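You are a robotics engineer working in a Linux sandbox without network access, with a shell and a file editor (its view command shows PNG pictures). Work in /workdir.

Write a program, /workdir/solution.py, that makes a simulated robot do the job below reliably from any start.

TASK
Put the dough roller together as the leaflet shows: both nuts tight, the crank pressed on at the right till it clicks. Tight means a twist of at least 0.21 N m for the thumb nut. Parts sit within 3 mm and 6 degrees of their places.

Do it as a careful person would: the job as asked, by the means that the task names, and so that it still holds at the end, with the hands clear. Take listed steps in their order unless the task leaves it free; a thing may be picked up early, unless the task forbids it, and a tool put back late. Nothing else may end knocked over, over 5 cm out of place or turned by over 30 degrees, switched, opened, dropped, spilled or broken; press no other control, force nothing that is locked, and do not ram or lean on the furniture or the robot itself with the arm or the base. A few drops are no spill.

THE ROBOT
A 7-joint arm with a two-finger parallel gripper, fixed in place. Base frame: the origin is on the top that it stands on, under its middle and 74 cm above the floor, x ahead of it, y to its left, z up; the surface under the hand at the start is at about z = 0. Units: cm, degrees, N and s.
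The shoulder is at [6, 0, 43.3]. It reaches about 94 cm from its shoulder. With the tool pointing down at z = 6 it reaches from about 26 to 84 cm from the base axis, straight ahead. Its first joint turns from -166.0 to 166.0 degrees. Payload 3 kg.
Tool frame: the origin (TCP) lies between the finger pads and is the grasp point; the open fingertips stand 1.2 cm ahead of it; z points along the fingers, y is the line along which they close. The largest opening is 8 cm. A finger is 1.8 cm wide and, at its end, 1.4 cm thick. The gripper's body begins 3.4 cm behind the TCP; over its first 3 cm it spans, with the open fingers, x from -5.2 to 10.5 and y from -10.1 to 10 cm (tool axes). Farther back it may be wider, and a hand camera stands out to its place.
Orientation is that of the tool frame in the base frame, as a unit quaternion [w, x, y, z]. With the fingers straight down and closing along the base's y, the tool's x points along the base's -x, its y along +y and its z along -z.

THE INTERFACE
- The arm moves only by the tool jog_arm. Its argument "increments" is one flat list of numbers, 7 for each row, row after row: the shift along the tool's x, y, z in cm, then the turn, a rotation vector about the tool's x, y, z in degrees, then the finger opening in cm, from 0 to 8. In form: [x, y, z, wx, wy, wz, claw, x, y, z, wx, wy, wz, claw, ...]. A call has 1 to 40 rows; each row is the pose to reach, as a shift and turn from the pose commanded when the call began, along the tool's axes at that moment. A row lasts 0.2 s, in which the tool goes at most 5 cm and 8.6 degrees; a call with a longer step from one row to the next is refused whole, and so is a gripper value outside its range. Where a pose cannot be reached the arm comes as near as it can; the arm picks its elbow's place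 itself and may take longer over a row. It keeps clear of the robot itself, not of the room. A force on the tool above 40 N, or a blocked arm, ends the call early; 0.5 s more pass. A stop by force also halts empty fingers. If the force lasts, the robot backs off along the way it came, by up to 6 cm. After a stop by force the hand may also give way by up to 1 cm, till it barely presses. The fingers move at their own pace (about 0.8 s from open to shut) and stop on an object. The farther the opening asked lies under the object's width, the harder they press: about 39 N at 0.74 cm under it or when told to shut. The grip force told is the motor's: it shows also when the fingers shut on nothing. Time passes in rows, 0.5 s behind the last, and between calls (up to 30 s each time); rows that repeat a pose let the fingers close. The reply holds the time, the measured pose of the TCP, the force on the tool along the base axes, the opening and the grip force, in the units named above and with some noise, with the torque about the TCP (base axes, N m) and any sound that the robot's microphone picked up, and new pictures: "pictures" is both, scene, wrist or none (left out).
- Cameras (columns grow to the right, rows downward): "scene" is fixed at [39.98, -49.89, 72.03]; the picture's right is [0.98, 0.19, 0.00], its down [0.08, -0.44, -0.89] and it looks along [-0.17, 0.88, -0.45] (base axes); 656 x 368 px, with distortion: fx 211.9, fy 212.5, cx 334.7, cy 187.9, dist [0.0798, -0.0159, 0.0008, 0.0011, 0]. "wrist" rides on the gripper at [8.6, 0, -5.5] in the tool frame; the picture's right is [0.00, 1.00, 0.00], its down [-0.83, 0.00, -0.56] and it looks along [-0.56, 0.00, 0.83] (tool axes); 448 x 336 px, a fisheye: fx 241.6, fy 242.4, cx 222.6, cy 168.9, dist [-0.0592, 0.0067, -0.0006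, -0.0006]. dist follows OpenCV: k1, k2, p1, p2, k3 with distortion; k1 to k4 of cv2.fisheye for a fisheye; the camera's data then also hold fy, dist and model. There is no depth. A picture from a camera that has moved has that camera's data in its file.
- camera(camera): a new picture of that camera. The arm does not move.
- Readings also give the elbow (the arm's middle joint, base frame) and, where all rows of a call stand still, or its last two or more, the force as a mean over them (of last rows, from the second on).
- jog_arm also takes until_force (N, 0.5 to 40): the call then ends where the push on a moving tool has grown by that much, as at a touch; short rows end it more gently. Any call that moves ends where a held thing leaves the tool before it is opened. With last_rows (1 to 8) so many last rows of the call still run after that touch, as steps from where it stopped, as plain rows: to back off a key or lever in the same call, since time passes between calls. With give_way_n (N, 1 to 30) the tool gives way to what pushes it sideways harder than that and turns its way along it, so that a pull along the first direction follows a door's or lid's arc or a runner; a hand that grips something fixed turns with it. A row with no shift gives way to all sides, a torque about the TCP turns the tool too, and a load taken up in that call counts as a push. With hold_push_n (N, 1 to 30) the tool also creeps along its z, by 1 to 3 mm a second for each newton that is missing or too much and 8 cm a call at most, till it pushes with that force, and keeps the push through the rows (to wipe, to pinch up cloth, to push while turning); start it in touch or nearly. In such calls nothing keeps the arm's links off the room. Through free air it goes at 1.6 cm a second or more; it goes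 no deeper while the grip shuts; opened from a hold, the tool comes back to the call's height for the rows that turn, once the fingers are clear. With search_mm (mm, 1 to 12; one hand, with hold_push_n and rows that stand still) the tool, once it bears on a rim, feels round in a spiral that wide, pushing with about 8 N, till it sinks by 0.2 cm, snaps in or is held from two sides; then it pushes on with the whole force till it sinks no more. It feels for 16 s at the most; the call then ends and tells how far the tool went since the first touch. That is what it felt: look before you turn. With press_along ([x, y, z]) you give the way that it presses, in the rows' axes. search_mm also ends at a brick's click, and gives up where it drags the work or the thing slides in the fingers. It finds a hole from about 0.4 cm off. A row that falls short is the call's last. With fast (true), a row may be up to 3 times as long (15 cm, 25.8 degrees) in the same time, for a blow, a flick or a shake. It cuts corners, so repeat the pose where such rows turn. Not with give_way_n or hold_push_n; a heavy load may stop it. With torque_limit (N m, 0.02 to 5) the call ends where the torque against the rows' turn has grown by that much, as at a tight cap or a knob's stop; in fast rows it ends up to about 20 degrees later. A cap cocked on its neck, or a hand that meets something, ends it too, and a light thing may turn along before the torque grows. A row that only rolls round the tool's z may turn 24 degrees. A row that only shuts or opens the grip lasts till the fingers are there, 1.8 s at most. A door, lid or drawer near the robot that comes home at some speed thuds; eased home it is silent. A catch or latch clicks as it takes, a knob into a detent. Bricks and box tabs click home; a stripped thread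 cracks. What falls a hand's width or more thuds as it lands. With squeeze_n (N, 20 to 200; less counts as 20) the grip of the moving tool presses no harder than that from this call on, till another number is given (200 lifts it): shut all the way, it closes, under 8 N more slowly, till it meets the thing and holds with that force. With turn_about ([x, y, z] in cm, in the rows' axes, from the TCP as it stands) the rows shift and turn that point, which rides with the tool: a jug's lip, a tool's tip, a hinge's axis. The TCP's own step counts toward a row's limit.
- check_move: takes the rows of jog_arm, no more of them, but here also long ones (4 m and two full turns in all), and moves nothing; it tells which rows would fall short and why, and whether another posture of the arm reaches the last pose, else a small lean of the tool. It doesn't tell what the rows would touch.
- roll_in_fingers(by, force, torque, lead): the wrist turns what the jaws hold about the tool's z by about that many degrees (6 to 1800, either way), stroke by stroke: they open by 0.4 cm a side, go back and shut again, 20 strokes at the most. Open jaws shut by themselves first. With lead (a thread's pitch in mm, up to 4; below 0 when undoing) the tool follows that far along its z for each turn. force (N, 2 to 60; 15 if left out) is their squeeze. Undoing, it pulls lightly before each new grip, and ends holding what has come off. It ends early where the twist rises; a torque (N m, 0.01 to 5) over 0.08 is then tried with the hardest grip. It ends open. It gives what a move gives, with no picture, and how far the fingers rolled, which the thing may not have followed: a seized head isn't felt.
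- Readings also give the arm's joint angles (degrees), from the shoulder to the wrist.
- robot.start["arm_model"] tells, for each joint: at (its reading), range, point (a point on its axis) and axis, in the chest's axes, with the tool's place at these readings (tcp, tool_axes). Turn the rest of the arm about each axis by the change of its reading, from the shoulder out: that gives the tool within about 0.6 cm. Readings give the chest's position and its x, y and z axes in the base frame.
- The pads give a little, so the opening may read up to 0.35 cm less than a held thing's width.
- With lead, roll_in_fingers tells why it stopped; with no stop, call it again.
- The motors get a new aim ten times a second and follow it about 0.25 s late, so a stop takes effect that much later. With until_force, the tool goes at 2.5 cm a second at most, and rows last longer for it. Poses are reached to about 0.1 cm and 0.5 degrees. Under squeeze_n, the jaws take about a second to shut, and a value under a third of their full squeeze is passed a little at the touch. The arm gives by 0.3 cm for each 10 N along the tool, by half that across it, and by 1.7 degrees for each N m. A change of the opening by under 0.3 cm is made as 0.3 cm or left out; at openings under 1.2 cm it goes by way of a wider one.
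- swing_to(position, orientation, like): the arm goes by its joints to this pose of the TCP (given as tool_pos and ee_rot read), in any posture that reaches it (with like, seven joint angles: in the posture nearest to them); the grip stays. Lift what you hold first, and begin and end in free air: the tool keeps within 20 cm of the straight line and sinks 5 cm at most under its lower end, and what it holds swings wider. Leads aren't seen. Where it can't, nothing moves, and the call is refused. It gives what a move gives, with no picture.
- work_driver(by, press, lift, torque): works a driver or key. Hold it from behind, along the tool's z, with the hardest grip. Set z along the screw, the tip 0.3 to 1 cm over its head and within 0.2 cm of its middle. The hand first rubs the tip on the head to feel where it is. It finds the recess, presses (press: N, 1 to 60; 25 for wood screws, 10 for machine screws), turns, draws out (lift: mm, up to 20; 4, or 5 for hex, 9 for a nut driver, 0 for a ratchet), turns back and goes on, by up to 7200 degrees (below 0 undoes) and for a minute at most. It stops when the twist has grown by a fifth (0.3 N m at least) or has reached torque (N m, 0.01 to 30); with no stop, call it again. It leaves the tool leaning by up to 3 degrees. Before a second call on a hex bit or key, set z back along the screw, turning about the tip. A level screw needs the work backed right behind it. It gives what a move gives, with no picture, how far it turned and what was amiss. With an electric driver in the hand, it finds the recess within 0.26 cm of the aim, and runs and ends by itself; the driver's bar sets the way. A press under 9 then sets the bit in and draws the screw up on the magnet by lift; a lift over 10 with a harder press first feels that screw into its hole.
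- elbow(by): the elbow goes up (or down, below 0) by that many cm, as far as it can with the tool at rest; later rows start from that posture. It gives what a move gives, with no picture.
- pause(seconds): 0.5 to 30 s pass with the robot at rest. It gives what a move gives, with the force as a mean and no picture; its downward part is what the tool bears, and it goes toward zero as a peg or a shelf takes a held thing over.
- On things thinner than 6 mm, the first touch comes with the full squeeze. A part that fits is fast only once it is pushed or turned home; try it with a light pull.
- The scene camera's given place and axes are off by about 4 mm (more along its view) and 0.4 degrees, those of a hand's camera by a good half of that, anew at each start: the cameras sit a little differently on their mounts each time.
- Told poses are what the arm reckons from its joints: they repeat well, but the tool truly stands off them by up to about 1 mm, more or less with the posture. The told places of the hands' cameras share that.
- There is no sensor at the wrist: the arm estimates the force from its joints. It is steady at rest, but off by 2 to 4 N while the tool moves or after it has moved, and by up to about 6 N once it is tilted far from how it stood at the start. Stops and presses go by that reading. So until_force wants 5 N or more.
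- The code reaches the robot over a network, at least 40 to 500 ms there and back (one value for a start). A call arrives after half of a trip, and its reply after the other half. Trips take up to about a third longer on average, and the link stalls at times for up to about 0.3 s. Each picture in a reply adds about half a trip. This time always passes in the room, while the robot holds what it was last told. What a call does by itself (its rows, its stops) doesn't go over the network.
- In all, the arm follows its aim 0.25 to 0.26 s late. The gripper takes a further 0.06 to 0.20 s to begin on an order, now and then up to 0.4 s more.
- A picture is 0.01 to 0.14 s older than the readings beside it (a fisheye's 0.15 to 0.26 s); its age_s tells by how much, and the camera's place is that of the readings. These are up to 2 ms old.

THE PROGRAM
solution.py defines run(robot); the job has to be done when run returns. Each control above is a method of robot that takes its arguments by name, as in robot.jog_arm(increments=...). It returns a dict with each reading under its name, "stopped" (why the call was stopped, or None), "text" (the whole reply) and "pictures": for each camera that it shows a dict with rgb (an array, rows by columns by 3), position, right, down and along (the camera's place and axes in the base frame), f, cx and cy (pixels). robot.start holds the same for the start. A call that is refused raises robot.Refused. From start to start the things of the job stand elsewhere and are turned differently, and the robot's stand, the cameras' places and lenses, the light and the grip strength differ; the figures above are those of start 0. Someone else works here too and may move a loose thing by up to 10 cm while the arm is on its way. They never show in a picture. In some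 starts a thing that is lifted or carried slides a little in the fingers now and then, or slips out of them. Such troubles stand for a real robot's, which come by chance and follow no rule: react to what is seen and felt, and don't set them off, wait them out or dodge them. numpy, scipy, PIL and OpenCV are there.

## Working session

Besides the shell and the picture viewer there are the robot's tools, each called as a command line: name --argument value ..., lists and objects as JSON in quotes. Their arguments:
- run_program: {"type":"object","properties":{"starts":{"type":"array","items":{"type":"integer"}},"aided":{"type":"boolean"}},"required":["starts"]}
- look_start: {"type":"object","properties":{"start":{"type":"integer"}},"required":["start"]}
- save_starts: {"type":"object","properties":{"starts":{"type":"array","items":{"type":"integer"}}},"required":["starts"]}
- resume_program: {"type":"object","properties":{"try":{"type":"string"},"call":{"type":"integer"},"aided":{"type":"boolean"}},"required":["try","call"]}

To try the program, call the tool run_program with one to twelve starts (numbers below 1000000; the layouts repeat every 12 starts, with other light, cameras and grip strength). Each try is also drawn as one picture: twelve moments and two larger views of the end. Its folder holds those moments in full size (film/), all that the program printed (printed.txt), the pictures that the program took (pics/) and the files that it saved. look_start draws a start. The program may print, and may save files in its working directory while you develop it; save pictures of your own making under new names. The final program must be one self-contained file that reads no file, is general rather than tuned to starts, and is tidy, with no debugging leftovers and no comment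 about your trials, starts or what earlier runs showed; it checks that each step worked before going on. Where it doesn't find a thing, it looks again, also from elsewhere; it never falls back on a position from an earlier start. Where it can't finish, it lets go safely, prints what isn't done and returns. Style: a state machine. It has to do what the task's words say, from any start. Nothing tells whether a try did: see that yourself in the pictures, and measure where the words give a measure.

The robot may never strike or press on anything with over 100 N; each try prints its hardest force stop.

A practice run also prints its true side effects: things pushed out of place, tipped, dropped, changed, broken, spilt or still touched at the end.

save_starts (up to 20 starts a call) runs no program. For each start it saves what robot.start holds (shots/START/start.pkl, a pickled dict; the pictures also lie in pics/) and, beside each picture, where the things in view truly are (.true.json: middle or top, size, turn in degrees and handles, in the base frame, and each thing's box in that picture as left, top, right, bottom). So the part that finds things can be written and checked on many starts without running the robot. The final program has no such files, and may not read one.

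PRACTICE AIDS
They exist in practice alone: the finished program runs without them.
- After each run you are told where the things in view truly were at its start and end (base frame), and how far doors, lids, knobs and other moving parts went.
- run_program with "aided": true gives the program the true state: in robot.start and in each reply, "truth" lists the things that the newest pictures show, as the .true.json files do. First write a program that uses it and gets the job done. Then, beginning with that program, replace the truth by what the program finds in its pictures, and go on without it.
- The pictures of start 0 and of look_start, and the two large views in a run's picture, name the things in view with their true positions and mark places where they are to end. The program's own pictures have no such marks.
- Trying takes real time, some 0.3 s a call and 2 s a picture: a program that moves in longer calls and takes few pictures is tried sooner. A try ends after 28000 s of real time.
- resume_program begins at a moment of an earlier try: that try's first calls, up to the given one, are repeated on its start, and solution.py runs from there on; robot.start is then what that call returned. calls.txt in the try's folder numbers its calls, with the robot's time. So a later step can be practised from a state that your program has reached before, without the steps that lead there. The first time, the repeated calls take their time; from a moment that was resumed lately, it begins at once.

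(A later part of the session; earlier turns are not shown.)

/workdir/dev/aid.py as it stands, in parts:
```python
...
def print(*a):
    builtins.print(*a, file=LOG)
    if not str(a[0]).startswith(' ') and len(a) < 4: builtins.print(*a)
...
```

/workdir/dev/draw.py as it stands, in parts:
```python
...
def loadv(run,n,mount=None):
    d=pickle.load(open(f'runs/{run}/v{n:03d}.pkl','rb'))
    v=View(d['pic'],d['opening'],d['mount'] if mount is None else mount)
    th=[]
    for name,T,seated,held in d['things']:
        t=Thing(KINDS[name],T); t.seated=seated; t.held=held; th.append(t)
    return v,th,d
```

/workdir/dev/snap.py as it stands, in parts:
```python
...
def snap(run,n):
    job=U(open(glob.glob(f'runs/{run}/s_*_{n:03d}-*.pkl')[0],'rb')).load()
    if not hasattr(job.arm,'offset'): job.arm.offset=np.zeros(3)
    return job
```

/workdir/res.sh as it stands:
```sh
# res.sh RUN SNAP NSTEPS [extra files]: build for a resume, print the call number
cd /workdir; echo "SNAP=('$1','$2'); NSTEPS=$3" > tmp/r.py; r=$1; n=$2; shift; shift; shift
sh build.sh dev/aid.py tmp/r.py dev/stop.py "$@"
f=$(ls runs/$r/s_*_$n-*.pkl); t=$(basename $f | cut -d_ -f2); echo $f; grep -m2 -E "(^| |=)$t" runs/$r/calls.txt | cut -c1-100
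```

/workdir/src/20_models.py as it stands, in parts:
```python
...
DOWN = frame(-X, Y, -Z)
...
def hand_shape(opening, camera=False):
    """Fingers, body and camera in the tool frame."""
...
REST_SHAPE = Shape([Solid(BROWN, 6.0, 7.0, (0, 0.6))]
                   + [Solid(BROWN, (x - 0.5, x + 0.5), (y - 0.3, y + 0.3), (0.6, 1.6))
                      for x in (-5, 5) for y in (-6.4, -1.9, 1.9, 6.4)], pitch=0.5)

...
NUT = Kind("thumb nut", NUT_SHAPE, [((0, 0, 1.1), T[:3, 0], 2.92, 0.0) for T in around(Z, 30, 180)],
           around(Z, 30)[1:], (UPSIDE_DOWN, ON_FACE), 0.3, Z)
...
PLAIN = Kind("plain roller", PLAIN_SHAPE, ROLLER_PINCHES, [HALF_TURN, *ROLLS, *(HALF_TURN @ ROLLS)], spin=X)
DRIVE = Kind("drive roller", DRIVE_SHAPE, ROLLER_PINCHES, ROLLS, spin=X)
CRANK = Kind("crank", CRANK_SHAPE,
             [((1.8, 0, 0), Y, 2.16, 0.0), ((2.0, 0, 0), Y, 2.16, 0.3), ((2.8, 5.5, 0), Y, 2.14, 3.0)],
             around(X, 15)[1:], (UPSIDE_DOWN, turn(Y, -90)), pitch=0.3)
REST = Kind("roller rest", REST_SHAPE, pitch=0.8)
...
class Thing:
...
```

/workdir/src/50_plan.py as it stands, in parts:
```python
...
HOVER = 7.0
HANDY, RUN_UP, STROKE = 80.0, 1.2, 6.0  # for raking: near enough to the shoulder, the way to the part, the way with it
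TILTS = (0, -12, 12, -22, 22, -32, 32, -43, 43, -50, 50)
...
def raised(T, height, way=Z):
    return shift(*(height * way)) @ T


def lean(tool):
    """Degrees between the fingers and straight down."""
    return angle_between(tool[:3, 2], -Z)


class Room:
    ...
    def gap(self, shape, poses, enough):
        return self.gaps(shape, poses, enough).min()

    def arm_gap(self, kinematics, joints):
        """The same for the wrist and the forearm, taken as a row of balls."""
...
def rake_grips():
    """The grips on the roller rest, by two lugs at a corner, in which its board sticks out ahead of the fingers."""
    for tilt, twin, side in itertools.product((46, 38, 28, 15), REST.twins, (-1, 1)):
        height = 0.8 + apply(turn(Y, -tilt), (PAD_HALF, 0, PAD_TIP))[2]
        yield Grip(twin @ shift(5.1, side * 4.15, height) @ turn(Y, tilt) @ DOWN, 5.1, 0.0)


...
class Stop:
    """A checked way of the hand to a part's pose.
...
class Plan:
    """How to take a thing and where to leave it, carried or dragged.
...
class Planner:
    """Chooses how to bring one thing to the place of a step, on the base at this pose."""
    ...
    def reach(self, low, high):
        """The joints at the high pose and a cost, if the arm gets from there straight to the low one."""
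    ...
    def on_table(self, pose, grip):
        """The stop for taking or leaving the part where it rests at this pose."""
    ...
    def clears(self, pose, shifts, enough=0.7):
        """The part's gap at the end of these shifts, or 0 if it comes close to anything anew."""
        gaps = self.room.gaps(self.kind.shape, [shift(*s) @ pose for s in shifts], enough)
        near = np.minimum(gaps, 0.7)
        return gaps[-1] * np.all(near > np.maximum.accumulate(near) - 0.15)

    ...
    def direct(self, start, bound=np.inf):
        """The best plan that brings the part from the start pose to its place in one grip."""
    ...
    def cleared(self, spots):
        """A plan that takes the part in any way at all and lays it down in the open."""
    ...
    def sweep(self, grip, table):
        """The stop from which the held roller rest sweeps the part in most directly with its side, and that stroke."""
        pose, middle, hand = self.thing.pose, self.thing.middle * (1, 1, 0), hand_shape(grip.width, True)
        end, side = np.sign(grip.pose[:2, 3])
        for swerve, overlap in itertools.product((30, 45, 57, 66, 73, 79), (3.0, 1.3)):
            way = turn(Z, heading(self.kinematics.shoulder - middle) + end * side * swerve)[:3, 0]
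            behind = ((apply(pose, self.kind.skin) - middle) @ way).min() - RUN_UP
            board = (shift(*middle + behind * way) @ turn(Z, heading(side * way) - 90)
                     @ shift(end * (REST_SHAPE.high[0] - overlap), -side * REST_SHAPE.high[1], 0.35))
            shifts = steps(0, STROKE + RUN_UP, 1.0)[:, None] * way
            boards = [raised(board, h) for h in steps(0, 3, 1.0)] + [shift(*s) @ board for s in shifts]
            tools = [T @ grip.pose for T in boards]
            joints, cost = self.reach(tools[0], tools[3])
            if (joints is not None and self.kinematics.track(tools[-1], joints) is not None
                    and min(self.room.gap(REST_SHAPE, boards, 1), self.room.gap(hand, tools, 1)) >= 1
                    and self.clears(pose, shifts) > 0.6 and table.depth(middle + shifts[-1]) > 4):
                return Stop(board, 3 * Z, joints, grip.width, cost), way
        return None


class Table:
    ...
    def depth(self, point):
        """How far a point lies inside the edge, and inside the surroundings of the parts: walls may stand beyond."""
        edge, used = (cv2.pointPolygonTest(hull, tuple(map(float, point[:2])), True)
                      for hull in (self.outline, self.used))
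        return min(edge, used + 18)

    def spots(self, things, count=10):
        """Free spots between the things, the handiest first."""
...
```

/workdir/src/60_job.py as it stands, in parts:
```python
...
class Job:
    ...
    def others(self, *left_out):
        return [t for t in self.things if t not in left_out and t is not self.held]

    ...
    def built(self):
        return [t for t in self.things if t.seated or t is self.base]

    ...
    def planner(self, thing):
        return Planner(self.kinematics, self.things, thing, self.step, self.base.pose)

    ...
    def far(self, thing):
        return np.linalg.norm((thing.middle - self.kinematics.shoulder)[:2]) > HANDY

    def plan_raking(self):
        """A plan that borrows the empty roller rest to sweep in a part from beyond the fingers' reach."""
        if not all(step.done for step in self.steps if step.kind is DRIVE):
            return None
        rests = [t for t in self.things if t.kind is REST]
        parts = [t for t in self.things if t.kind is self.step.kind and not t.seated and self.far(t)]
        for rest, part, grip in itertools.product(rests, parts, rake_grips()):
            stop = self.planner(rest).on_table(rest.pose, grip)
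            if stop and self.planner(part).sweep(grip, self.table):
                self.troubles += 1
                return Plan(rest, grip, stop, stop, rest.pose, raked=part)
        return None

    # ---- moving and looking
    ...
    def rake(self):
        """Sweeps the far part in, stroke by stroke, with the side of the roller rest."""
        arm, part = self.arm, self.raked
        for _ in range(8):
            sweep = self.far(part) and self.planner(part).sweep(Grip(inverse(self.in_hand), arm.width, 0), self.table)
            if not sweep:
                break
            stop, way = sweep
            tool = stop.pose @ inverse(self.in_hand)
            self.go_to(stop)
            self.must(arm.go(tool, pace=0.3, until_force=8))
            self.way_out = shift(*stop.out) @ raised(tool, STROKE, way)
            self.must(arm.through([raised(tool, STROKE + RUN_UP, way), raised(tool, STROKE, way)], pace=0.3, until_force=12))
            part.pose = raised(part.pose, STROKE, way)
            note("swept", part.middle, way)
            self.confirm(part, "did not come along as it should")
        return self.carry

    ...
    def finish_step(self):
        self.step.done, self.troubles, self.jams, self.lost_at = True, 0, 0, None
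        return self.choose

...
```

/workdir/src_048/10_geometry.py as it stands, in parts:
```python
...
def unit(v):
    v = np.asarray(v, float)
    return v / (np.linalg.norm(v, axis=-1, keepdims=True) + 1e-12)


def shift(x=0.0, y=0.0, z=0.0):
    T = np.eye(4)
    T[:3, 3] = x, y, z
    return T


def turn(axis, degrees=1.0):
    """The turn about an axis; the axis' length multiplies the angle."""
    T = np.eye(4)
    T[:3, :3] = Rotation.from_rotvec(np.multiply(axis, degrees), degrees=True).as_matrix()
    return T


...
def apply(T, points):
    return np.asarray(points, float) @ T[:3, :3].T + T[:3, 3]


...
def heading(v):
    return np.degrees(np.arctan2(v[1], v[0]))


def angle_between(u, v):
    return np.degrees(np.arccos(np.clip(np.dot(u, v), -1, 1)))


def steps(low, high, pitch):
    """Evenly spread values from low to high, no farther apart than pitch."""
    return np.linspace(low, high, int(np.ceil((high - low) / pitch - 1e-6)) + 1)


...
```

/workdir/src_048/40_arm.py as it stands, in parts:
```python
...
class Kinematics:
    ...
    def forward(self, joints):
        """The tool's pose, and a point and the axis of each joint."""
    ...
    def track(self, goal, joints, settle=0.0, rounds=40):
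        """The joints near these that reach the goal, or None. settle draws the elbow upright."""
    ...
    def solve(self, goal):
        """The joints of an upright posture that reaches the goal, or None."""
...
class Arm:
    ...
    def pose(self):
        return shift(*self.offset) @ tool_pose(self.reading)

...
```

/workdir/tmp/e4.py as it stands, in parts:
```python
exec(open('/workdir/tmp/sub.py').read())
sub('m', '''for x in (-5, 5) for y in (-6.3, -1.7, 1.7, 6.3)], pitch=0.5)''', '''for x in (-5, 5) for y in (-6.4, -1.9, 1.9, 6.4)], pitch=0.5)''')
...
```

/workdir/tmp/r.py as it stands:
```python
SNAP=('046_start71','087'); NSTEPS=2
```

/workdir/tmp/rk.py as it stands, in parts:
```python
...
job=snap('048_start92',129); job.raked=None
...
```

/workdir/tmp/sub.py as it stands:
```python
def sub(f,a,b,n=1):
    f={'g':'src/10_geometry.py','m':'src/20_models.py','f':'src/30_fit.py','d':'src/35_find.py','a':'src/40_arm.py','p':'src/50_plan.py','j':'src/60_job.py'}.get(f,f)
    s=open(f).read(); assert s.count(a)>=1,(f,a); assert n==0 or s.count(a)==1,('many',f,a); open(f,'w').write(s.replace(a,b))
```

```bash
cd /workdir && cat > tmp/e5.py <<'EOF'
exec(open('/workdir/tmp/sub.py').read())
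sub('p', '''(3.0, 1.3)):''', '''(3.0, 1.6, 0.9)):''')
sub('p', '''itertools.product((46, 38, 28, 15), REST.twins''', '''itertools.product((42, 36, 30, 22), REST.twins''')
EOF
python tmp/e5.py; python tmp/rk.py | head -17 | cut -c1-200; cat > tmp/x.py <<'EOF'
def PATCH(job): job.raked = None
EOF
sh res.sh 048_start92 129 1 tmp/x.py
```

```text
[ 6.    0.01 43.29] [ 66.96 -68.83   0.8 ] 91.95438096274007 9.436932835721437
[ 5.1  -4.15  2.29] 42 (array([0., 0., 7.]), array([-51.61,  24.57,   2.59, 153.24,  20.44,  43.66,   2.66]), np.float64(0.2765535743644647)) None
[5.1  4.15 2.29] 42 None None
[-5.1   4.15  2.29] 42 None None
[-5.1  -4.15  2.29] 42 None None
[ 5.1  -4.15  2.3 ] 36 (array([0., 0., 7.]), array([-50.36,  22.07,   3.15, 157.14,  22.29,  36.28,   2.39]), np.float64(0.5568241043091424)) None
[5.1  4.15 2.3 ] 36 (array([0., 0., 7.]), array([-39.01,  24.45,   4.11, 150.4 ,  30.76,  39.4 ,   7.02]), np.float64(0.5568241043091451)) (array([-0.91, -0.42,  0.  ]), np.float64(73.00000000000017))
[-5.1   4.15  2.3 ] 36 None None
[-5.1  -4.15  2.3 ] 36 None (array([-0.91, -0.42,  0.  ]), np.float64(73.00000000000017))
[ 5.1  -4.15  2.29] 30 (array([0., 0., 7.]), array([-49.2 ,  20.15,   4.17, 160.8 ,  24.78,  28.56,   1.85]), np.float64(0.6049674862032792)) None
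[5.1  4.15 2.29] 30 (array([0., 0., 7.]), array([-37.37,  22.51,   4.96, 153.81,  32.6 ,  31.93,   7.25]), np.float64(0.5544205830341866)) (array([-0.91, -0.42,  0.  ]), np.float64(73.00000000000017))
[-5.1   4.15  2.29] 30 None None
[-5.1  -4.15  2.29] 30 None (array([-0.91, -0.42,  0.  ]), np.float64(73.00000000000017))
[ 5.1  -4.15  2.25] 22 (array([0., 0., 7.]), array([-49.27,  18.81,   7.65, 165.19,  28.99,  17.44,   0.78]), np.float64(1.1051132779457755)) None
[5.1  4.15 2.25] 22 (array([0., 0., 7.]), array([-36.2 ,  20.97,   7.47, 157.92,  35.17,  21.32,   7.79]), np.float64(0.32347054635407635)) None
[-5.1   4.15  2.25] 22 None None
[-5.1  -4.15  2.25] 22 None None
runs/048_start92/s_913.5_129-choose.pkl
384 913.5 s jog_arm
```

resume_program --try "048_start92" --call 384

```text
start 92: the program ran to its end; ended at 1349 s after 109 calls; force stops 0; side effects: none; picture: runs/049_start92/film.png
truly, at the start (base frame, cm): roller base middle [40.9, -36.3, 6.5], turned -41.0 degrees; bearing block middle [29.3, -24.7, 1.9], turned -16.0 degrees; bearing block middle [16.3, -26.7, 1.9], turned -57.0 degrees; bearing block middle [49.2, -53.2, 1.9], turned -42.0 degrees; bearing block middle [45.1, -64.1, 1.9], turned -47.0 degrees; plain roller middle [22.5, -10.9, 2.3], turned 18.0 degrees; drive roller middle [30.6, -9.3, 2.3], turned -162.0 degrees; dough shelf middle [19.9, -42.8, 3.1], turned -44.0 degrees; top block middle [56.9, -31.6, 0.8], turned -31.0 degrees; dough shelf middle [37.8, -55.0, 3.1], turned -26.0 degrees; top block middle [56.7, -40.9, 0.8], turned -74.0 degrees; tie bar middle [72.7, -44.2, 0.4], turned -42.0 degrees; thumb nut middle [62.3, -62.3, 0.8], turned -36.0 degrees; thumb nut middle [56.8, -53.1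, 0.8], turned -7.0 degrees; roller crank middle [49.2, -70.3, 1.1], turned 42.0 degrees; roller rest middle [26.4, -9.6, 0.8], turned -72.0 degrees
truly, at the end (base frame, cm): roller base middle [37.7, -37.0, 6.5], turned -55.0 degrees; bearing block middle [42.3, -43.7, 6.9], turned -55.0 degrees; bearing block middle [42.4, -43.7, 3.2], turned -56.0 degrees; bearing block middle [33.1, -30.4, 7.0], turned -55.0 degrees; bearing block middle [33.1, -30.4, 3.3], turned -55.0 degrees; plain roller middle [37.8, -37.1, 4.4], turned 35.0 degrees; drive roller middle [38.4, -38.0, 8.1], turned 35.0 degrees; dough shelf middle [34.0, -39.7, 4.5], turned -55.0 degrees; top block middle [42.3, -43.7, 9.6], turned 125.0 degrees; dough shelf middle [41.6, -34.4, 4.5], turned -55.0 degrees; top block middle [33.1, -30.3, 9.6], turned -55.0 degrees; tie bar middle [39.3, -36.0, 10.8], turned 125.0 degrees; thumb nut middle [56.2, -73.5, 0.8], turned -54.0 degrees; thumb nut middle [43.9, -42.6, 12.0], turned 11.0 degrees; roller crank middle [49.2, -70.3, 1.1], turned 42.0 degrees; roller leaflet middle [61.0, -11.0, 13.3], turned -48.0 degrees
resuming /workdir/runs/048_start92/s_913.5_129-choose.pkl
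Trouble in 'choose': no thumb nut is in reach
Trouble in 'choose': no thumb nut is in reach
Trouble in 'choose': no thumb nut is in reach
Trouble in 'choose': no thumb nut is in reach
Trouble in 'choose': no thumb nut is in reach
Trouble in 'choose': no thumb nut is in reach
Not done: left thumb nut, crank
```

```bash
cd /workdir && grep -v "   held" runs/049_start92/log.txt | cut -c1-150 | head -60; cut -c1-200 runs/049_start92/moves.txt | head -50
```

```text
resuming /workdir/runs/048_start92/s_913.5_129-choose.pkl
left thumb nut STG askew 0>0 to [ 26. -10.] r28 w 5.1 [5.1  4.15 2.3 ] lean 36 cam+1 short 0.0 cost 0.0 0.6 0.6
    look 89 t=956
    locate roller rest sup 0.33 seen 150 [0.02 0.04 0.   0.   0.   0.04] match 0.46
    width 4.74 5.1 36.1
    look 90 t=964
    moved [-0.02  0.11 -0.04  0.18  0.11 -0.22]
    swept [ 61.5  -71.32   0.8 ] [-0.91 -0.42  0.  ]
    look 91 t=984
    locate thumb nut sup 0.84 seen 60 [ 0.15  0.08  0.   -0.    0.   -0.  ] match 0.60
    flips thumb nut [27.13  1.05]
    look 92 t=998
    moved [-0.04  0.05 -0.02  0.06 -0.23 -0.08]
    look 93 t=1008
    locate roller rest sup 0.30 seen 150 [-0.04 -0.02  0.    0.    0.   -0.17] match 0.46
left thumb nut STG askew 0>0 to [ 26. -10.] r28 w 5.1 [5.1  4.15 2.29] lean 30 cam+1 short 0.0 cost 0.0 0.6 0.6
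    look 94 t=1041
    locate roller rest sup 0.31 seen 150 [-0.05  0.04 -0.   -0.    0.    0.41] match 0.44
    width 4.74 5.1 35.7
    look 95 t=1050
    moved [-0.04  0.13 -0.11 -0.05  0.12  0.06]
    swept [ 56.04 -73.39   0.8 ] [-0.93 -0.36  0.  ]
    look 96 t=1069
    locate thumb nut sup 0.89 seen 64 [ 0.09 -0.08  0.   -0.    0.   -0.  ] match 0.71
    flips thumb nut [32.21 -3.51]
    look 97 t=1084
    moved [-0.14  0.    0.05 -0.05 -1.32 -0.08]
    look 98 t=1094
    locate roller rest sup 0.35 seen 150 [-0.08  0.08  0.    0.    0.    0.01] match 0.45
Trouble in 'choose': no thumb nut is in reach
    look 99 t=1130
    look 100 t=1134
    look 101 t=1138
    look 102 t=1141
    base  sup 0.09 seen 1057 [-0.02 -0.06 -0.01  0.    0.    0.12] 
    telltale machine [0.67 0.12]
    found machine 2.10 [ 38.3  -37.62   7.08] yaw -55 [-0.  0.  1.]
    locate leaflet sup 0.51 seen 322 [-0.01 -0.03  0.   -0.    0.   -0.03] match 0.75
    locate crank sup 0.61 seen 111 [ 0.02 -0.03 -0.    0.    0.    0.56] match 0.57
    locate roller rest sup 0.56 seen 242 [ 0.01 -0.02  0.    0.    0.   -0.1 ] match 0.51
    locate thumb nut sup 0.95 seen 32 [ 0.05  0.04  0.    0.    0.   -0.  ] match 0.85
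    shelf rear shelf sup 0.81 seen 241 [ 0.01  0.    0.12 -0.24 -0.1  -0.37] match 0.77
    shelf front shelf sup 0.77 seen 242 [-0.02 -0.05  0.04  0.28 -0.1   0.22] match 0.75
Trouble in 'choose': no thumb nut is in reach
    look 103 t=1175
    look 104 t=1178
    look 105 t=1183
    look 106 t=1186
    base  sup 0.71 seen 946 [-0.04 -0.03  0.1   0.02  0.   -0.08] 
    locate leaflet sup 0.56 seen 321 [ 0.01  0.02  0.   -0.    0.    0.04] match 0.76
    locate crank sup 0.62 seen 111 [-0.04 -0.   -0.    0.    0.   -0.19] match 0.57
    locate roller rest sup 0.51 seen 263 [-0.    0.01  0.    0.    0.   -0.04] match 0.50
    locate thumb nut sup 0.95 seen 32 [-0.02 -0.01 -0.    0.    0.   -0.  ] match 0.85
    shelf rear shelf sup 0.81 seen 247 [ 0.01  0.01  0.   -0.02 -0.26 -0.29] match 0.76
    shelf front shelf sup 0.78 seen 241 [-0.04 -0.06 -0.07  0.23 -0.21  0.2 ] match 0.76
Trouble in 'choose': no thumb nut is in reach
    look 107 t=1220
    look 108 t=1223
    look 109 t=1226
    look 110 t=1229
385 t=944.3 jog_arm {} [ 63.55 -68.39  19.61] F [-0.5  2.7 -0.2] T [-0.22 -0.26  0.02] w 8.0 0.1  
386 t=949.6 swing_to {} [ 31.9  -13.18  20.09] F [ 0.7 -2.6 -0.9] T [0.44 0.05 0.08] w 8.0 0.1  
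387 t=950.7 jog_arm {} [ 31.91 -13.19  20.08] F [ 0.6 -2.7 -1. ] T [0.46 0.05 0.07] w 6.91 0.1  
388 t=955.7 jog_arm {'until_force': 10} [ 31.9  -13.23   9.33] F [ 0.1 -1.5  1.8] T [ 0.19 -0.03  0.16] w 6.91 0.0  
389 t=956.4 jog_arm {'pictures': 'wrist'} [ 31.89 -13.22   9.34] F [ 0.1 -1.5  1.8] T [ 0.18 -0.02  0.15] w 6.91 0.1  
390 t=960.7 jog_arm {'until_force': 8} [ 31.97 -13.12   2.41] F [ 0.8 -1.  -0.4] T [ 0.33 -0.04  0.22] w 6.91 0.1  
391 t=962.0 jog_arm {} [ 31.93 -13.1    2.41] F [ 0.6 -1.   0. ] T [ 0.3  -0.02  0.16] w 4.74 36.1  
392 t=963.8 jog_arm {'until_force': 14} [ 31.93 -13.06   4.81] F [ 1.7 -0.8 -2.3] T [0.31 0.05 0.14] w 4.74 36.0  
393 t=964.5 jog_arm {'pictures': 'wrist'} [ 31.93 -13.07   4.79] F [ 1.7 -0.8 -2.2] T [0.3  0.05 0.11] w 4.74 35.5  
394 t=968.9 jog_arm {} [ 31.82 -13.    27.86] F [ 0.9 -1.7 -1.6] T [0.34 0.19 0.05] w 4.74 36.2  
395 t=973.9 swing_to {} [ 67.76 -57.31   5.68] F [-0.2  3.7 -1. ] T [-0.44 -0.06  0.13] w 4.74 36.2  
396 t=976.6 jog_arm {'until_force': 8} [ 67.78 -57.25   2.65] F [-0.1  1.8  0.3] T [-0.14  0.01  0.07] w 4.74 35.8  
397 t=983.2 jog_arm {'until_force': 12} [ 62.29 -59.71   2.63] F [-2.1  2.2 -0.3] T [-0.23 -0.29  0.18] w 4.74 35.8  
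398 t=983.9 jog_arm {'pictures': 'wrist'} [ 62.29 -59.73   2.66] F [-2.2  1.9 -0.5] T [-0.23 -0.3   0.18] w 4.74 36.2  
399 t=986.0 jog_arm {} [ 62.19 -59.69   9.6 ] F [-1.2  2.3 -1.8] T [-0.36 -0.06 -0.02] w 4.74 36.2  
400 t=990.8 swing_to {} [ 31.82 -13.12  25.33] F [ 0.  -1.6 -2.2] T [ 0.3  -0.03  0.04] w 4.74 35.5  
401 t=997.8 jog_arm {'until_force': 10} [ 31.92 -13.2    9.39] F [ 0.5 -1.   0. ] T [0.13 0.07 0.12] w 4.74 35.8  
402 t=998.5 jog_arm {'pictures': 'wrist'} [ 31.91 -13.19   9.4 ] F [ 0.5 -1.1 -0.1] T [0.13 0.06 0.11] w 4.74 36.2  
403 t=1004.5 jog_arm {'until_force': 6} [ 31.74 -13.19   2.42] F [ 0.8 -1.3  0.4] T [0.17 0.03 0.19] w 4.74 36.1  stopped in row 25: the force on the tool changed by as much as was asked; the commande
404 t=1005.7 jog_arm {} [ 31.73 -13.19   2.42] F [ 0.6 -1.2  0.2] T [0.21 0.04 0.17] w 6.94 0.0  
405 t=1007.6 jog_arm {} [ 31.87 -13.1    9.33] F [-0.6 -1.  -1.9] T [ 0.22 -0.09  0.03] w 6.94 0.1  
406 t=1008.4 jog_arm {'pictures': 'wrist'} [ 31.88 -13.1    9.35] F [-0.7 -1.  -1.7] T [ 0.22 -0.09  0.02] w 6.94 0.0  
407 t=1039.2 jog_arm {} [ 31.88 -13.1    9.35] F [-0.6 -1.  -1.8] T [ 0.2  -0.09  0.05] w 6.94 0.0  
408 t=1040.1 swing_to {} [ 31.9  -13.22   9.38] F [ 0.4 -0.8 -0.5] T [0.14 0.09 0.02] w 6.94 0.0  
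409 t=1040.9 jog_arm {'pictures': 'wrist'} [ 31.89 -13.2    9.38] F [ 0.3 -0.9 -0.5] T [0.14 0.08 0.02] w 6.94 0.0  
410 t=1045.3 jog_arm {'until_force': 8} [ 31.86 -13.15   2.3 ] F [-0.8 -0.7  0. ] T [ 0.11 -0.17  0.14] w 6.94 0.1  
411 t=1047.2 jog_arm {} [ 31.87 -13.16   2.31] F [-0.9 -0.6  0.2] T [ 0.09 -0.17  0.12] w 4.74 35.7  
412 t=1048.9 jog_arm {'until_force': 14} [ 31.82 -13.12   4.75] F [-0.9 -1.  -1.9] T [ 0.12 -0.19 -0.07] w 4.74 36.0  
413 t=1049.7 jog_arm {'pictures': 'wrist'} [ 31.82 -13.12   4.74] F [-0.9 -0.9 -1.9] T [ 0.13 -0.17 -0.07] w 4.74 36.0  
414 t=1054.4 jog_arm {} [ 31.75 -13.12  27.81] F [-0.8 -1.1 -2.4] T [ 0.34 -0.12  0.04] w 4.74 36.1  
415 t=1059.5 swing_to {} [ 63.42 -60.5    5.6 ] F [-0.6  1.7  0.9] T [-0.21 -0.08  0.08] w 4.74 35.9  
416 t=1062.3 jog_arm {'until_force': 8} [ 63.47 -60.47   2.64] F [0.2 2.2 1.3] T [-0.19 -0.02  0.03] w 4.74 35.7  
417 t=1068.6 jog_arm {'until_force': 12} [ 57.92 -62.62   2.64] F [-1.8  1.6 -0.6] T [-0.13 -0.21  0.09] w 4.74 35.9  
418 t=1069.4 jog_arm {'pictures': 'wrist'} [ 57.89 -62.63   2.64] F [-1.7  2.  -0.1] T [-0.13 -0.18  0.09] w 4.74 35.7  
419 t=1071.4 jog_arm {} [ 57.87 -62.56   9.71] F [-0.9  3.2 -1.4] T [-0.31 -0.2  -0.01] w 4.74 35.5  
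420 t=1076.3 swing_to {} [ 31.85 -13.22  25.38] F [ 0.  -1.6 -2.3] T [ 0.43 -0.12  0.1 ] w 4.74 35.8  
421 t=1083.3 jog_arm {'until_force': 10} [ 31.84 -13.23   9.33] F [ 0.3 -1.2 -1.1] T [0.16 0.03 0.07] w 4.74 35.6  
422 t=1084.0 jog_arm {'pictures': 'wrist'} [ 31.83 -13.22   9.34] F [ 0.3 -1.2 -1.1] T [0.17 0.04 0.07] w 4.74 36.3  
423 t=1090.1 jog_arm {'until_force': 6} [ 31.68 -13.12   2.32] F [ 0.2 -0.5  1. ] T [ 0.07 -0.01  0.17] w 4.74 35.9  stopped in row 25: the force on the tool changed by as much as was asked; the comma
424 t=1091.4 jog_arm {} [ 31.68 -13.12   2.31] F [ 0.2 -0.4  0.5] T [0.11 0.01 0.15] w 6.94 0.1  
425 t=1093.6 jog_arm {} [ 31.78 -13.14   9.33] F [ 0.4 -1.1 -0.4] T [0.22 0.01 0.15] w 6.94 0.1  
426 t=1094.3 jog_arm {'pictures': 'wrist'} [ 31.82 -13.17   9.33] F [ 0.1 -0.8 -0.4] T [0.21 0.02 0.11] w 6.94 0.2  
427 t=1125.5 jog_arm {} [ 31.82 -13.17   9.33] F [ 0.  -0.8 -0.5] T [ 0.2  -0.03  0.09] w 7.94 0.0  
428 t=1126.3 jog_arm {'until_force': 15} [ 31.82 -13.17   9.33] F [ 0.  -0.8 -0.5] T [ 0.21 -0.01  0.11] w 7.94 0.0  
429 t=1127.9 jog_arm {} [ 31.71 -13.08  16.03] F [ 0.7 -0.7 -1.8] T [0.26 0.06 0.09] w 7.94 0.0  
430 t=1129.7 swing_to {} [ 23.39 -37.29  32.07] F [-0.1 -0.2 -1.3] T [0.24 0.06 0.12] w 7.94 0.1  
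431 t=1130.5 jog_arm {'pictures': 'wrist'} [ 23.43 -37.26  32.05] F [-0.1 -0.1 -1.3] T [0.23 0.06 0.11] w 7.94 0.0  
432 t=1131.3 jog_arm {} [ 23.43 -37.26  32.05] F [-0.1 -0.1 -1.3] T [0.24 0.06 0.1 ] w 7.94 0.0  
433 t=1132.8 swing_to {} [ 37.82 -51.64  30.04] F [-1.3  0.7 -0.1] T [ 0.02 -0.16 -0.06] w 7.94 0.1  
434 t=1133.6 jog_arm {'pictures': 'wrist'} [ 37.81 -51.63  30.04] F [-1.3  0.7 -0.1] T [ 0.01 -0.16 -0.05] w 7.94 0.0  
```

View /workdir/runs/049_start92/film.png

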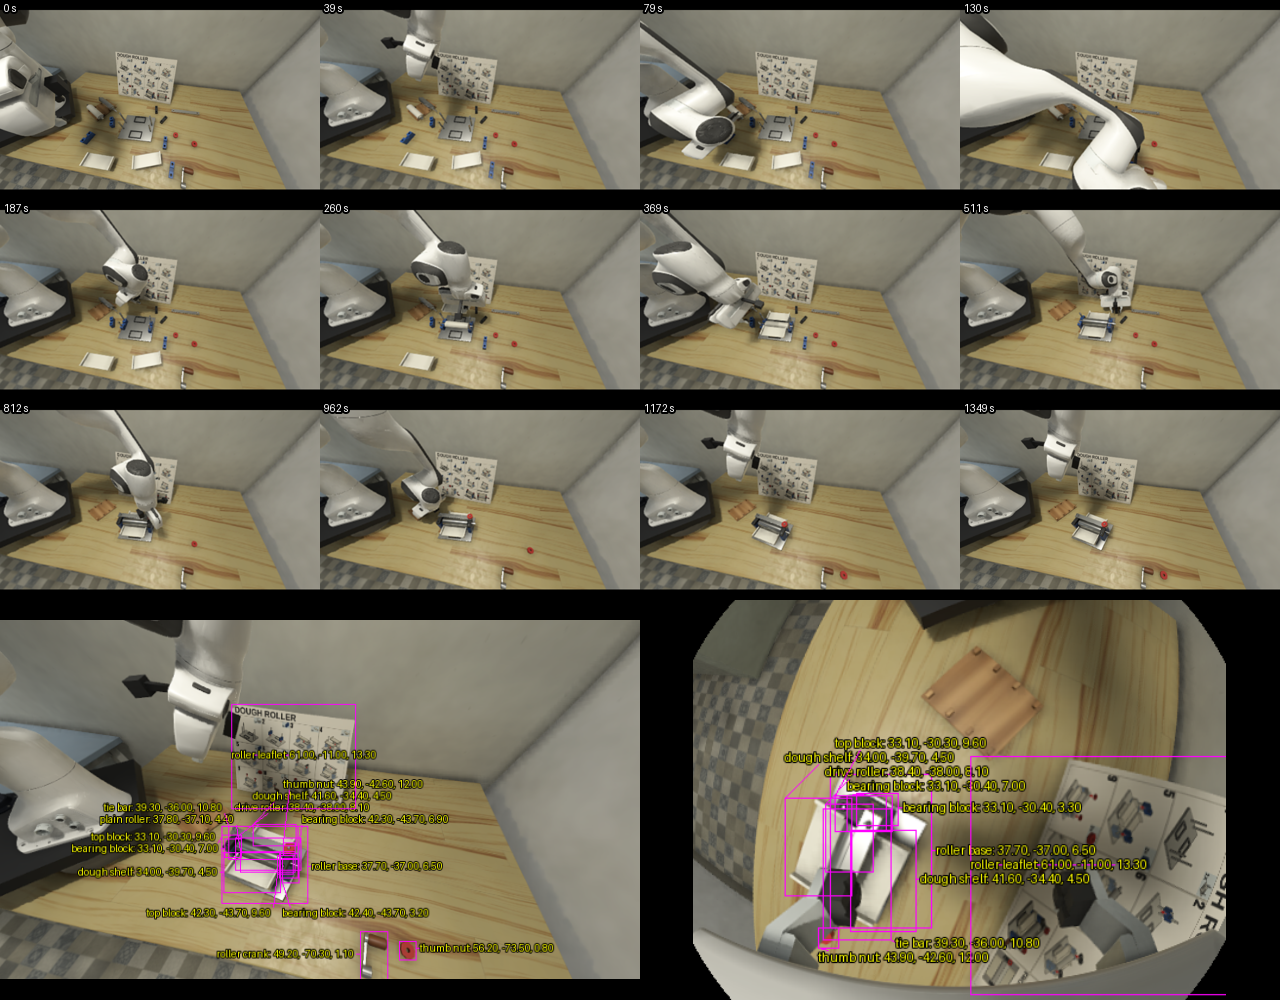

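```bash
cd /workdir && cat > tmp/e6.py <<'EOF'
exec(open('/workdir/tmp/sub.py').read())
sub('p', '''            joints, cost = self.reach(tools[0], tools[3])
            if (joints is not None and self.kinematics.track(tools[-1], joints) is not None
                    and min(self.room.gap(REST_SHAPE, boards, 1), self.room.gap(hand, tools, 1)) >= 1
                    and self.clears(pose, shifts) > 0.6 and table.depth(middle + shifts[-1]) > 4):
                return Stop(board, 3 * Z, joints, grip.width, cost), way
''', '''            if (min(self.room.gap(REST_SHAPE, boards, 1), self.room.gap(hand, tools, 1)) >= 1
                    and self.clears(pose, shifts) > 0.6 and table.depth(middle + shifts[-1]) > 4):
                joints, cost = self.reach(tools[0], tools[3])
                if joints is not None and self.reach(tools[-1], tools[3])[0] is not None:
                    return Stop(board, 3 * Z, joints, grip.width, cost), way
''')
sub('p', '''HANDY, RUN_UP, STROKE = 80.0, 1.2, 6.0''', '''HANDY, RUN_UP, STROKE = 81.0, 1.0, 4.0''')
sub('p', ''' DOWN, 5.1, 0.0)''', ''' DOWN, 4.9, 0.0)''')
sub('j', '''        """A plan that borrows the empty roller rest to sweep in a part from beyond the fingers' reach."""
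        if not all(step.done for step in self.steps if step.kind is DRIVE):
            return None
        rests = [t for t in self.things if t.kind is REST]
        parts = [t for t in self.things if t.kind is self.step.kind and not t.seated and self.far(t)]
        for rest, part, grip in itertools.product(rests, parts, rake_grips()):
            stop = self.planner(rest).on_table(rest.pose, grip)
            if stop and self.planner(part).sweep(grip, self.table):
                self.troubles += 1
                return Plan(rest, grip, stop, stop, rest.pose, raked=part)
        return None
''', '''        """A plan that borrows the empty roller rest to sweep in a part from afar, or first makes room for that."""
        loose = [t for t in self.others(*self.built()) if t.kind.pinches]
        rest = next((t for t in self.things if t.kind is REST), None)
        part = next((t for t in loose if t.kind is self.step.kind and self.far(t)), None)
        if rest is None or part is None or any(t.kind in (PLAIN, DRIVE) for t in loose):
            return None
        self.troubles += 1
        near = [t for t in loose if 0 < np.linalg.norm(t.middle - part.middle) < 24]
        plan = len(near) == 1 and self.planner(near[0]).cleared(self.table.spots(self.others(*near)))
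        for grip in () if plan else rake_grips():
            stop = self.planner(rest).on_table(rest.pose, grip)
            if stop and self.planner(part).sweep(grip, self.table):
                return Plan(rest, grip, stop, stop, rest.pose, raked=part)
        return plan or None
''')
sub('j','for _ in range(8):\n            sweep','for _ in range(10):\n            sweep')
EOF
python tmp/e6.py; cat > tmp/rk2.py <<'EOF'
exec(open('dev/snap.py').read())
import copy
def simulate(job,nut,verbose=False):
    """borrow / sweep loop on the plan level"""
    rest=[t for t in job.things if t.kind is REST][0]; out=[]
    for borrow in range(4):
        if job.planner(nut).direct(nut.pose): return out+['OK']
        job.troubles=0; p=job.plan_raking()
        if p is None: return out+['stuck r%.1f'%np.linalg.norm((nut.middle-job.kinematics.shoulder)[:2])]
        if not p.raked: p.thing.pose=p.lands; out.append('clear'); continue
        s=[]; job.held=rest
        for k in range(10):
            w=job.far(nut) and Planner(job.kinematics,[t for t in job.things if t is not rest],nut,job.step,job.base.pose).sweep(p.grip,job.table)
            if not w: break
            s.append(round(angle_between(w[1],unit((job.kinematics.shoulder-nut.middle)*(1,1,0))))); nut.pose=raised(nut.pose,STROKE,w[1])
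        job.held=None
        out.append((round(lean(p.grip.pose)),int(np.sign(p.grip.pose[0,3]*p.grip.pose[1,3])),s,round(np.linalg.norm((nut.middle-job.kinematics.shoulder)[:2]),1)))
    return out+['many']
job=snap('048_start92',129); job.raked=None
nut=[t for t in job.things if t.kind is NUT and not t.seated][0]
t=time.time(); print(simulate(job,nut),time.time()-t)
for s in (83,85,86,87,88,89,93,82):
    run=f'048_start{s}'
    n=[int(f.split('_')[-1][:3]) for f in sorted(glob.glob(f'runs/{run}/s_*finish_step.pkl'),key=lambda f:f.split('_')[-1])][-3]+1
    for r,da in ((88.5,0),(90,-3),(90,3),(92,0)):
        job=snap(run,n); job.raked=None; job.step=next(s for s in job.steps if not s.done)
        nut=[t for t in job.things if t.kind is NUT and not t.seated][0]
        if not any(t.kind is REST for t in job.things):
            last=loadv(run,len(glob.glob(f'runs/{run}/v*.pkl')))[1]
            print('no rest'); job.things+= [Thing(REST,t.pose) for t in last if t.kind is REST]
        sh=job.kinematics.shoulder*(1,1,0); r0=np.linalg.norm((nut.middle-sh)[:2])
        nut.pose=shift(*sh)@turn(Z,heading(nut.middle-sh)+da)@shift(r)
        t=time.time(); print(s,round(r0),r,da,round(job.table.depth(nut.middle)),simulate(job,nut),round(time.time()-t),flush=True)
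EOF
timeout 570 python tmp/rk2.py
```

```text
['clear', 'stuck r92.0'] 37.627439737319946Traceback (most recent call last):
  File "/workdir/tmp/rk2.py", line 24, in <module>
    n=[int(f.split('_')[-1][:3]) for f in sorted(glob.glob(f'runs/{run}/s_*finish_step.pkl'),key=lambda f:f.split('_')[-1])][-3]+1
       ~~~^^^^^^^^^^^^^^^^^^^^^^
ValueError: invalid literal for int() with base 10: 'ste'
```

```bash
cd /workdir && sed -i "s/f.split('_')\[-1\]\[:3\]/os.path.basename(f).split('_')[2][:3]/; s/key=lambda f:f.split('_')\[-1\])/key=lambda f:os.path.basename(f).split('_')[2])/" tmp/rk2.py && cat > tmp/rk3.py <<'EOF'
exec(open('dev/snap.py').read())
job=snap('048_start92',129); job.raked=None
job.things=[t for t in job.things if t.kind is not CRANK]
nut=[t for t in job.things if t.kind is NUT and not t.seated][0]
self=job.planner(nut); table=job.table; K=job.kinematics
print([ (t.kind.name,t.middle) for t in job.things if t.kind in (NUT,)])
for grip in list(rake_grips()):
        if grip.pose[0,3]<0: continue
        pose, middle, hand = self.thing.pose, self.thing.middle * (1, 1, 0), hand_shape(grip.width, True)
        end, side = np.sign(grip.pose[:2, 3])
        print('grip',end,side,round(lean(grip.pose)))
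        for swerve, overlap in itertools.product((66, 73, 79), (.9,)):
            way = turn(Z, heading(self.kinematics.shoulder - middle) + end * side * swerve)[:3, 0]
            behind = ((apply(pose, self.kind.skin) - middle) @ way).min() - RUN_UP
            board = (shift(*middle + behind * way) @ turn(Z, heading(side * way) - 90)
                     @ shift(end * (REST_SHAPE.high[0] - overlap), -side * REST_SHAPE.high[1], 0.35))
            shifts = steps(0, STROKE + RUN_UP, 1.0)[:, None] * way
            boards = [raised(board, h) for h in steps(0, 3, 1.0)] + [shift(*s) @ board for s in shifts]
            tools = [T @ grip.pose for T in boards]
            q=K.solve(tools[3]); 
            if q is None: print('   ',swerve,None); continue
            qs=[q,K.track(tools[0],q),K.track(tools[-1],q)]
            print('   ',swerve,'r %.1f'%np.hypot(*(tools[0][:2,3]-(6,0))),q.round(),[None if a is None else (round(float(self.room.arm_gap(K,a)),1)) for a in qs],K.forward(q)[1][5],round(self.room.gap(REST_SHAPE, boards, 1),1), round(self.room.gap(hand, tools, 1),1),round(table.depth(middle + shifts[-1]),1))
EOF
python tmp/rk3.py; grep -E "^(39[5-8]|41[5-8]) " runs/049_start92/moves.txt | cut -c1-30; ls runs/049_start92/film | head -20; grep -n "joint" runs/049_start92/calls.txt | head -2
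```

```text
[('thumb nut', array([ 48.42, -40.  ,  12.13])), ('thumb nut', array([ 66.96, -68.83,   0.8 ]))]
grip 1.0 -1.0 42
    66 r 85.3 [-60.  89.  11.  40.  38.  22. 110.] [1.8, None, 1.8] [ 44.32 -55.24  19.07] 1.0 1.0 10.6
    73 r 84.1 [ -76.   91.   37.   52.  -28.    9. -208.] [1.8, None, -2.0] [ 40.86 -54.29  15.81] 1.0 1.0 10.0
    79 r 83.3 [ -68.   83.   23.   60.   -8.    1. -208.] [1.8, 0.4, -2.5] [ 42.52 -51.65  15.81] 1.0 1.0 9.4
grip 1.0 1.0 42
    66 r 85.3 [ -36.   89.  -14.   40.  -35.   21. -111.] [1.4, None, -4.6] [ 56.23 -44.59  18.96] 1.0 1.0 10.7
    73 r 84.1 [ -33.   84.  -21.   53.  -23.    9. -121.] [-0.6, -0.7, -5.6] [ 53.56 -44.75  17.95] 1.0 1.0 10.1
    79 r 83.3 [ -32.   82.  -21.   60.   -9.    1. -140.] [-0.9, -2.3, -4.8] [ 51.88 -44.01  16.54] 1.0 1.0 9.5
grip 1.0 -1.0 36
    66 None
    73 r 84.1 [ -72.   87.   30.   51.  -21.   16. -208.] [1.8, None, -0.3] [ 41.86 -54.9   17.81] 1.0 1.0 10.0
    79 r 83.3 [ -64.   81.   17.   58.   -1.    8. -208.] [1.8, 1.8, -0.4] [ 43.45 -52.36  17.81] 1.0 1.0 9.4
grip 1.0 1.0 36
    66 r 85.3 [ -38.   90.   -8.   35.  -27.   28. -122.] [1.8, None, -2.1] [ 57.05 -44.51  19.63] 1.0 1.0 10.7
    73 r 84.1 [ -37.   83.  -12.   51.  -21.   16. -131.] [1.7, 0.8, -3.3] [ 54.5  -44.84  19.04] 1.0 1.0 10.1
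    79 r 83.3 [ -37.   80.  -12.   58.  -14.    9. -143.] [0.9, -0.8, -3.5] [ 52.74 -44.63  18.25] 1.0 1.0 9.5
grip 1.0 -1.0 30
    66 None
    73 None
    79 r 83.3 [ -59.   80.    9.   55.    6.   17. -208.] [1.8, 1.8, 1.8] [ 44.54 -53.19  19.67] 1.0 1.0 9.4
grip 1.0 1.0 30
    66 None
    73 r 84.1 [ -39.   84.   -6.   46.  -17.   24. -139.] [1.8, 1.8, -0.8] [ 55.63 -45.07  20.24] 1.0 1.0 10.1
    79 r 83.3 [ -40.   80.   -6.   55.  -12.   17. -149.] [1.8, 0.9, -1.2] [ 53.89 -45.07  19.79] 1.0 1.0 9.5
grip 1.0 -1.0 22
    66 None
    73 None
    79 r 83.3 [ -55.   83.    2.   45.    8.   31. -204.] [1.8, 1.8, 1.8] [ 45.73 -54.75  21.78] 1.0 1.0 9.4
grip 1.0 1.0 22
    66 None
    73 None
    79 r 83.3 [ -42.   83.   -2.   45.   -8.   31. -156.] [1.8, 1.8, 1.8] [ 55.55 -46.05  21.78] 1.0 1.0 9.5
395 t=973.9 swing_to {} [ 67.7
396 t=976.6 jog_arm {'until_fo
397 t=983.2 jog_arm {'until_fo
398 t=983.9 jog_arm {'pictures
415 t=1059.5 swing_to {} [ 63.
416 t=1062.3 jog_arm {'until_f
417 t=1068.6 jog_arm {'until_f
418 t=1069.4 jog_arm {'picture
00_0s.png
01_39s.png
02_79s.png
03_130s.png
04_187s.png
05_260s.png
06_369s.png
07_511s.png
08_812s.png
09_962s.png
10_1172s.png
11_1349s.png
```

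```bash
cd /workdir && cat > tmp/e7.py <<'EOF'
exec(open('/workdir/tmp/sub.py').read())
sub('p', '''        for swerve, overlap in itertools.product((30, 45, 57, 66, 73, 79), (3.0, 1.6, 0.9)):
''', '''        holds = (0, 3.0), (8, 2.0), (16, 1.6), (8, 0.9), (16, 0.9), (23, 0.9)
        for swerve, (pitch, overlap) in itertools.product((30, 45, 57, 66, 73, 79), holds):
''')
sub('p', '''            board = (shift(*middle + behind * way) @ turn(Z, heading(side * way) - 90)
                     @ shift(end * (REST_SHAPE.high[0] - overlap), -side * REST_SHAPE.high[1], 0.35))
''', '''            board = (shift(*middle + behind * way) @ turn(Z, heading(side * way) - 90) @ shift(-end * overlap, 0, 0.3)
                     @ turn(Y, -end * pitch) @ shift(*REST_SHAPE.high * (end, -side, 0)))
''')
sub('p', '''itertools.product((42, 36, 30, 22), REST.twins''', '''itertools.product((42, 36, 28), REST.twins''')
EOF
python tmp/e7.py; sed -i "s/out.append('clear')/out.append('clear %s'%p.lands[:2,3].round())/" tmp/rk2.py;  timeout 570 python tmp/rk2.py
```

```text
['clear [ 29. -52.]', 'stuck r92.0'] 36.93028116226196
83 83 88.5 0 6 ['clear [ 72. -10.]', 'stuck r88.5'] 38
83 83 90 -3 5 ['clear [ 72. -10.]', 'stuck r90.0'] 39
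83 83 90 3 5 ['clear [ 72. -10.]', 'stuck r90.0'] 37
83 83 92 0 3 ['clear [ 72. -10.]', 'stuck r92.0'] 38
85 81 88.5 0 11 ['clear [ 21. -34.]', 'stuck r88.5'] 42
85 81 90 -3 10 ['clear [ 21. -34.]', 'stuck r90.0'] 41
85 81 90 3 9 ['clear [ 21. -34.]', 'stuck r90.0'] 36
85 81 92 0 7 ['clear [ 21. -34.]', 'stuck r92.0'] 37
86 84 88.5 0 13 ['clear [ 27. -40.]', 'stuck r88.5'] 35
86 84 90 -3 10 ['clear [ 27. -40.]', 'stuck r90.0'] 39
86 84 90 3 10 ['stuck r90.0'] 17
86 84 92 0 9 ['clear [ 27. -40.]', 'stuck r92.0'] 35
87 83 88.5 0 12 ['clear [ 32. -55.]', 'stuck r88.5'] 33
87 83 90 -3 10 ['clear [ 32. -55.]', 'stuck r90.0'] 34
```

```bash
cd /workdir && cat > tmp/e8.py <<'EOF'
exec(open('/workdir/tmp/sub.py').read())
sub('m', '''(y - 0.3, y + 0.3), (0.6, 1.6))''', '''(y - 0.25, y + 0.25), (0.6, 1.6))''')
sub('m', '''for y in (-6.4, -1.9, 1.9, 6.4)]''', '''for y in (-6.35, -1.95, 1.95, 6.35)]''')
sub('p', '''> 0.6 and table.depth(middle + shifts[-1]) > 4):''', '''> 0.6 and table.depth(middle + shifts[-1]) > min(table.depth(middle), 4)):''')
EOF
python tmp/e8.py; python - <<'EOF'
s=open('/workdir/tmp/rk2.py').read()
s=s.replace("if job.planner(nut).direct(nut.pose): return out+['OK']","if np.linalg.norm((nut.middle-job.kinematics.shoulder)[:2])<85: return out+['OK']")
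open('/workdir/tmp/rk2.py','w').write(s)
EOF
timeout 570 python tmp/rk2.py
```

```text
['clear [ 29. -52.]', (42, -1, [73, 73, 73, 57, 57, 45, 45], np.float64(78.9)), 'OK'] 1.6594350337982178
83 83 88.5 0 6 ['clear [ 72. -10.]', (28, -1, [73, 73, 73, 57, 45], np.float64(80.4)), 'OK'] 1
83 83 90 -3 5 ['clear [ 72. -10.]', (28, -1, [79, 79, 73, 73, 73, 57, 45], np.float64(80.5)), 'OK'] 2
83 83 90 3 5 ['clear [ 72. -10.]', (28, -1, [79, 79, 73, 73, 73, 57, 45], np.float64(80.5)), 'OK'] 2
83 83 92 0 3 ['clear [ 72. -10.]', 'stuck r92.0'] 0
85 81 88.5 0 11 ['clear [ 21. -34.]', (42, 1, [57, 57, 45, 45], np.float64(78.7)), 'OK'] 1
85 81 90 -3 10 ['clear [ 21. -34.]', (42, 1, [66, 66], np.float64(86.9)), (36, 1, [57], np.float64(84.8)), 'OK'] 1
85 81 90 3 9 ['clear [ 21. -34.]', (42, 1, [66, 57, 57, 45, 45], np.float64(78.7)), 'OK'] 1
85 81 92 0 7 ['clear [ 21. -34.]', (42, 1, [79, 73, 73], np.float64(89.1)), 'stuck r89.1'] 2
86 84 88.5 0 13 ['clear [ 27. -40.]', (42, -1, [57, 57, 45, 45], np.float64(78.7)), 'OK'] 1
86 84 90 -3 10 ['clear [ 27. -40.]', (42, -1, [73, 73, 57, 57, 45], np.float64(80.8)), 'OK'] 1
86 84 90 3 10 [(42, -1, [73, 73, 57], np.float64(85.7)), 'stuck r85.7'] 1
86 84 92 0 9 ['clear [ 27. -40.]', (42, -1, [73, 73, 73, 57], np.float64(86.6)), 'stuck r86.6'] 2
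87 83 88.5 0 12 ['clear [ 32. -55.]', (42, 1, [66, 57, 57, 45], np.float64(79.9)), 'OK'] 1
87 83 90 -3 10 ['clear [ 32. -55.]', (42, 1, [66, 66, 57], np.float64(84.8)), 'OK'] 1
87 83 90 3 10 ['clear [ 32. -55.]', (42, 1, [66, 66, 57, 57, 45], np.float64(79.9)), 'OK'] 1
87 83 92 0 9 ['clear [ 32. -55.]', (42, 1, [79, 73, 73, 66], np.float64(87.6)), (28, -1, [73, 73, 57, 45], np.float64(80.5)), 'OK'] 2
88 83 88.5 0 12 ['clear [ 28. -41.]', (36, -1, [73, 57, 57, 45], np.float64(80.4)), 'OK'] 1
88 83 90 -3 9 ['clear [ 28. -41.]', (36, -1, [73, 73, 73, 57, 45, 45], np.float64(79.1)), 'OK'] 1
88 83 90 3 9 ['clear [ 28. -41.]', (36, -1, [73, 73, 73, 57, 45, 45], np.float64(79.1)), 'OK'] 2
88 83 92 0 8 ['clear [ 28. -41.]', (36, -1, [79, 79, 73, 73, 73, 57, 57, 45], np.float64(80.4)), 'OK'] 2
89 84 88.5 0 7 ['clear [ 65. -15.]', (42, 1, [66, 57, 57, 45], np.float64(79.9)), 'OK'] 1
89 84 90 -3 6 ['clear [ 65. -15.]', (42, 1, [66, 57, 57, 45], np.float64(81.4)), 'OK'] 1
89 84 90 3 6 ['clear [ 65. -15.]', (42, 1, [66, 66, 57, 57, 45], np.float64(79.9)), 'OK'] 1
89 84 92 0 4 ['clear [ 65. -15.]', (42, 1, [73, 66, 66, 57], np.float64(85.7)), (36, -1, [57, 45], np.float64(80.8)), 'OK'] 1
93 83 88.5 0 13 ['clear [51. 38.]', 'stuck r88.5'] 0
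93 83 90 -3 10 ['clear [51. 38.]', 'stuck r90.0'] 0
93 83 90 3 10 ['clear [51. 38.]', 'stuck r90.0'] 0
93 83 92 0 9 ['clear [51. 38.]', 'stuck r92.0'] 0
82 84 88.5 0 13 ['clear [ 29. -52.]', (36, -1, [73, 57, 57, 45], np.float64(80.4)), 'OK'] 1
82 84 90 -3 10 ['clear [ 29. -52.]', (36, -1, [73, 73, 73, 57, 45, 45], np.float64(79.1)), 'OK'] 1
82 84 90 3 10 ['clear [ 29. -52.]', (36, -1, [73, 73, 73, 57, 45, 45], np.float64(79.1)), 'OK'] 1
82 84 92 0 10 ['clear [ 29. -52.]', (36, -1, [79, 79, 73, 73, 73, 57, 57, 45], np.float64(80.4)), 'OK'] 2
```

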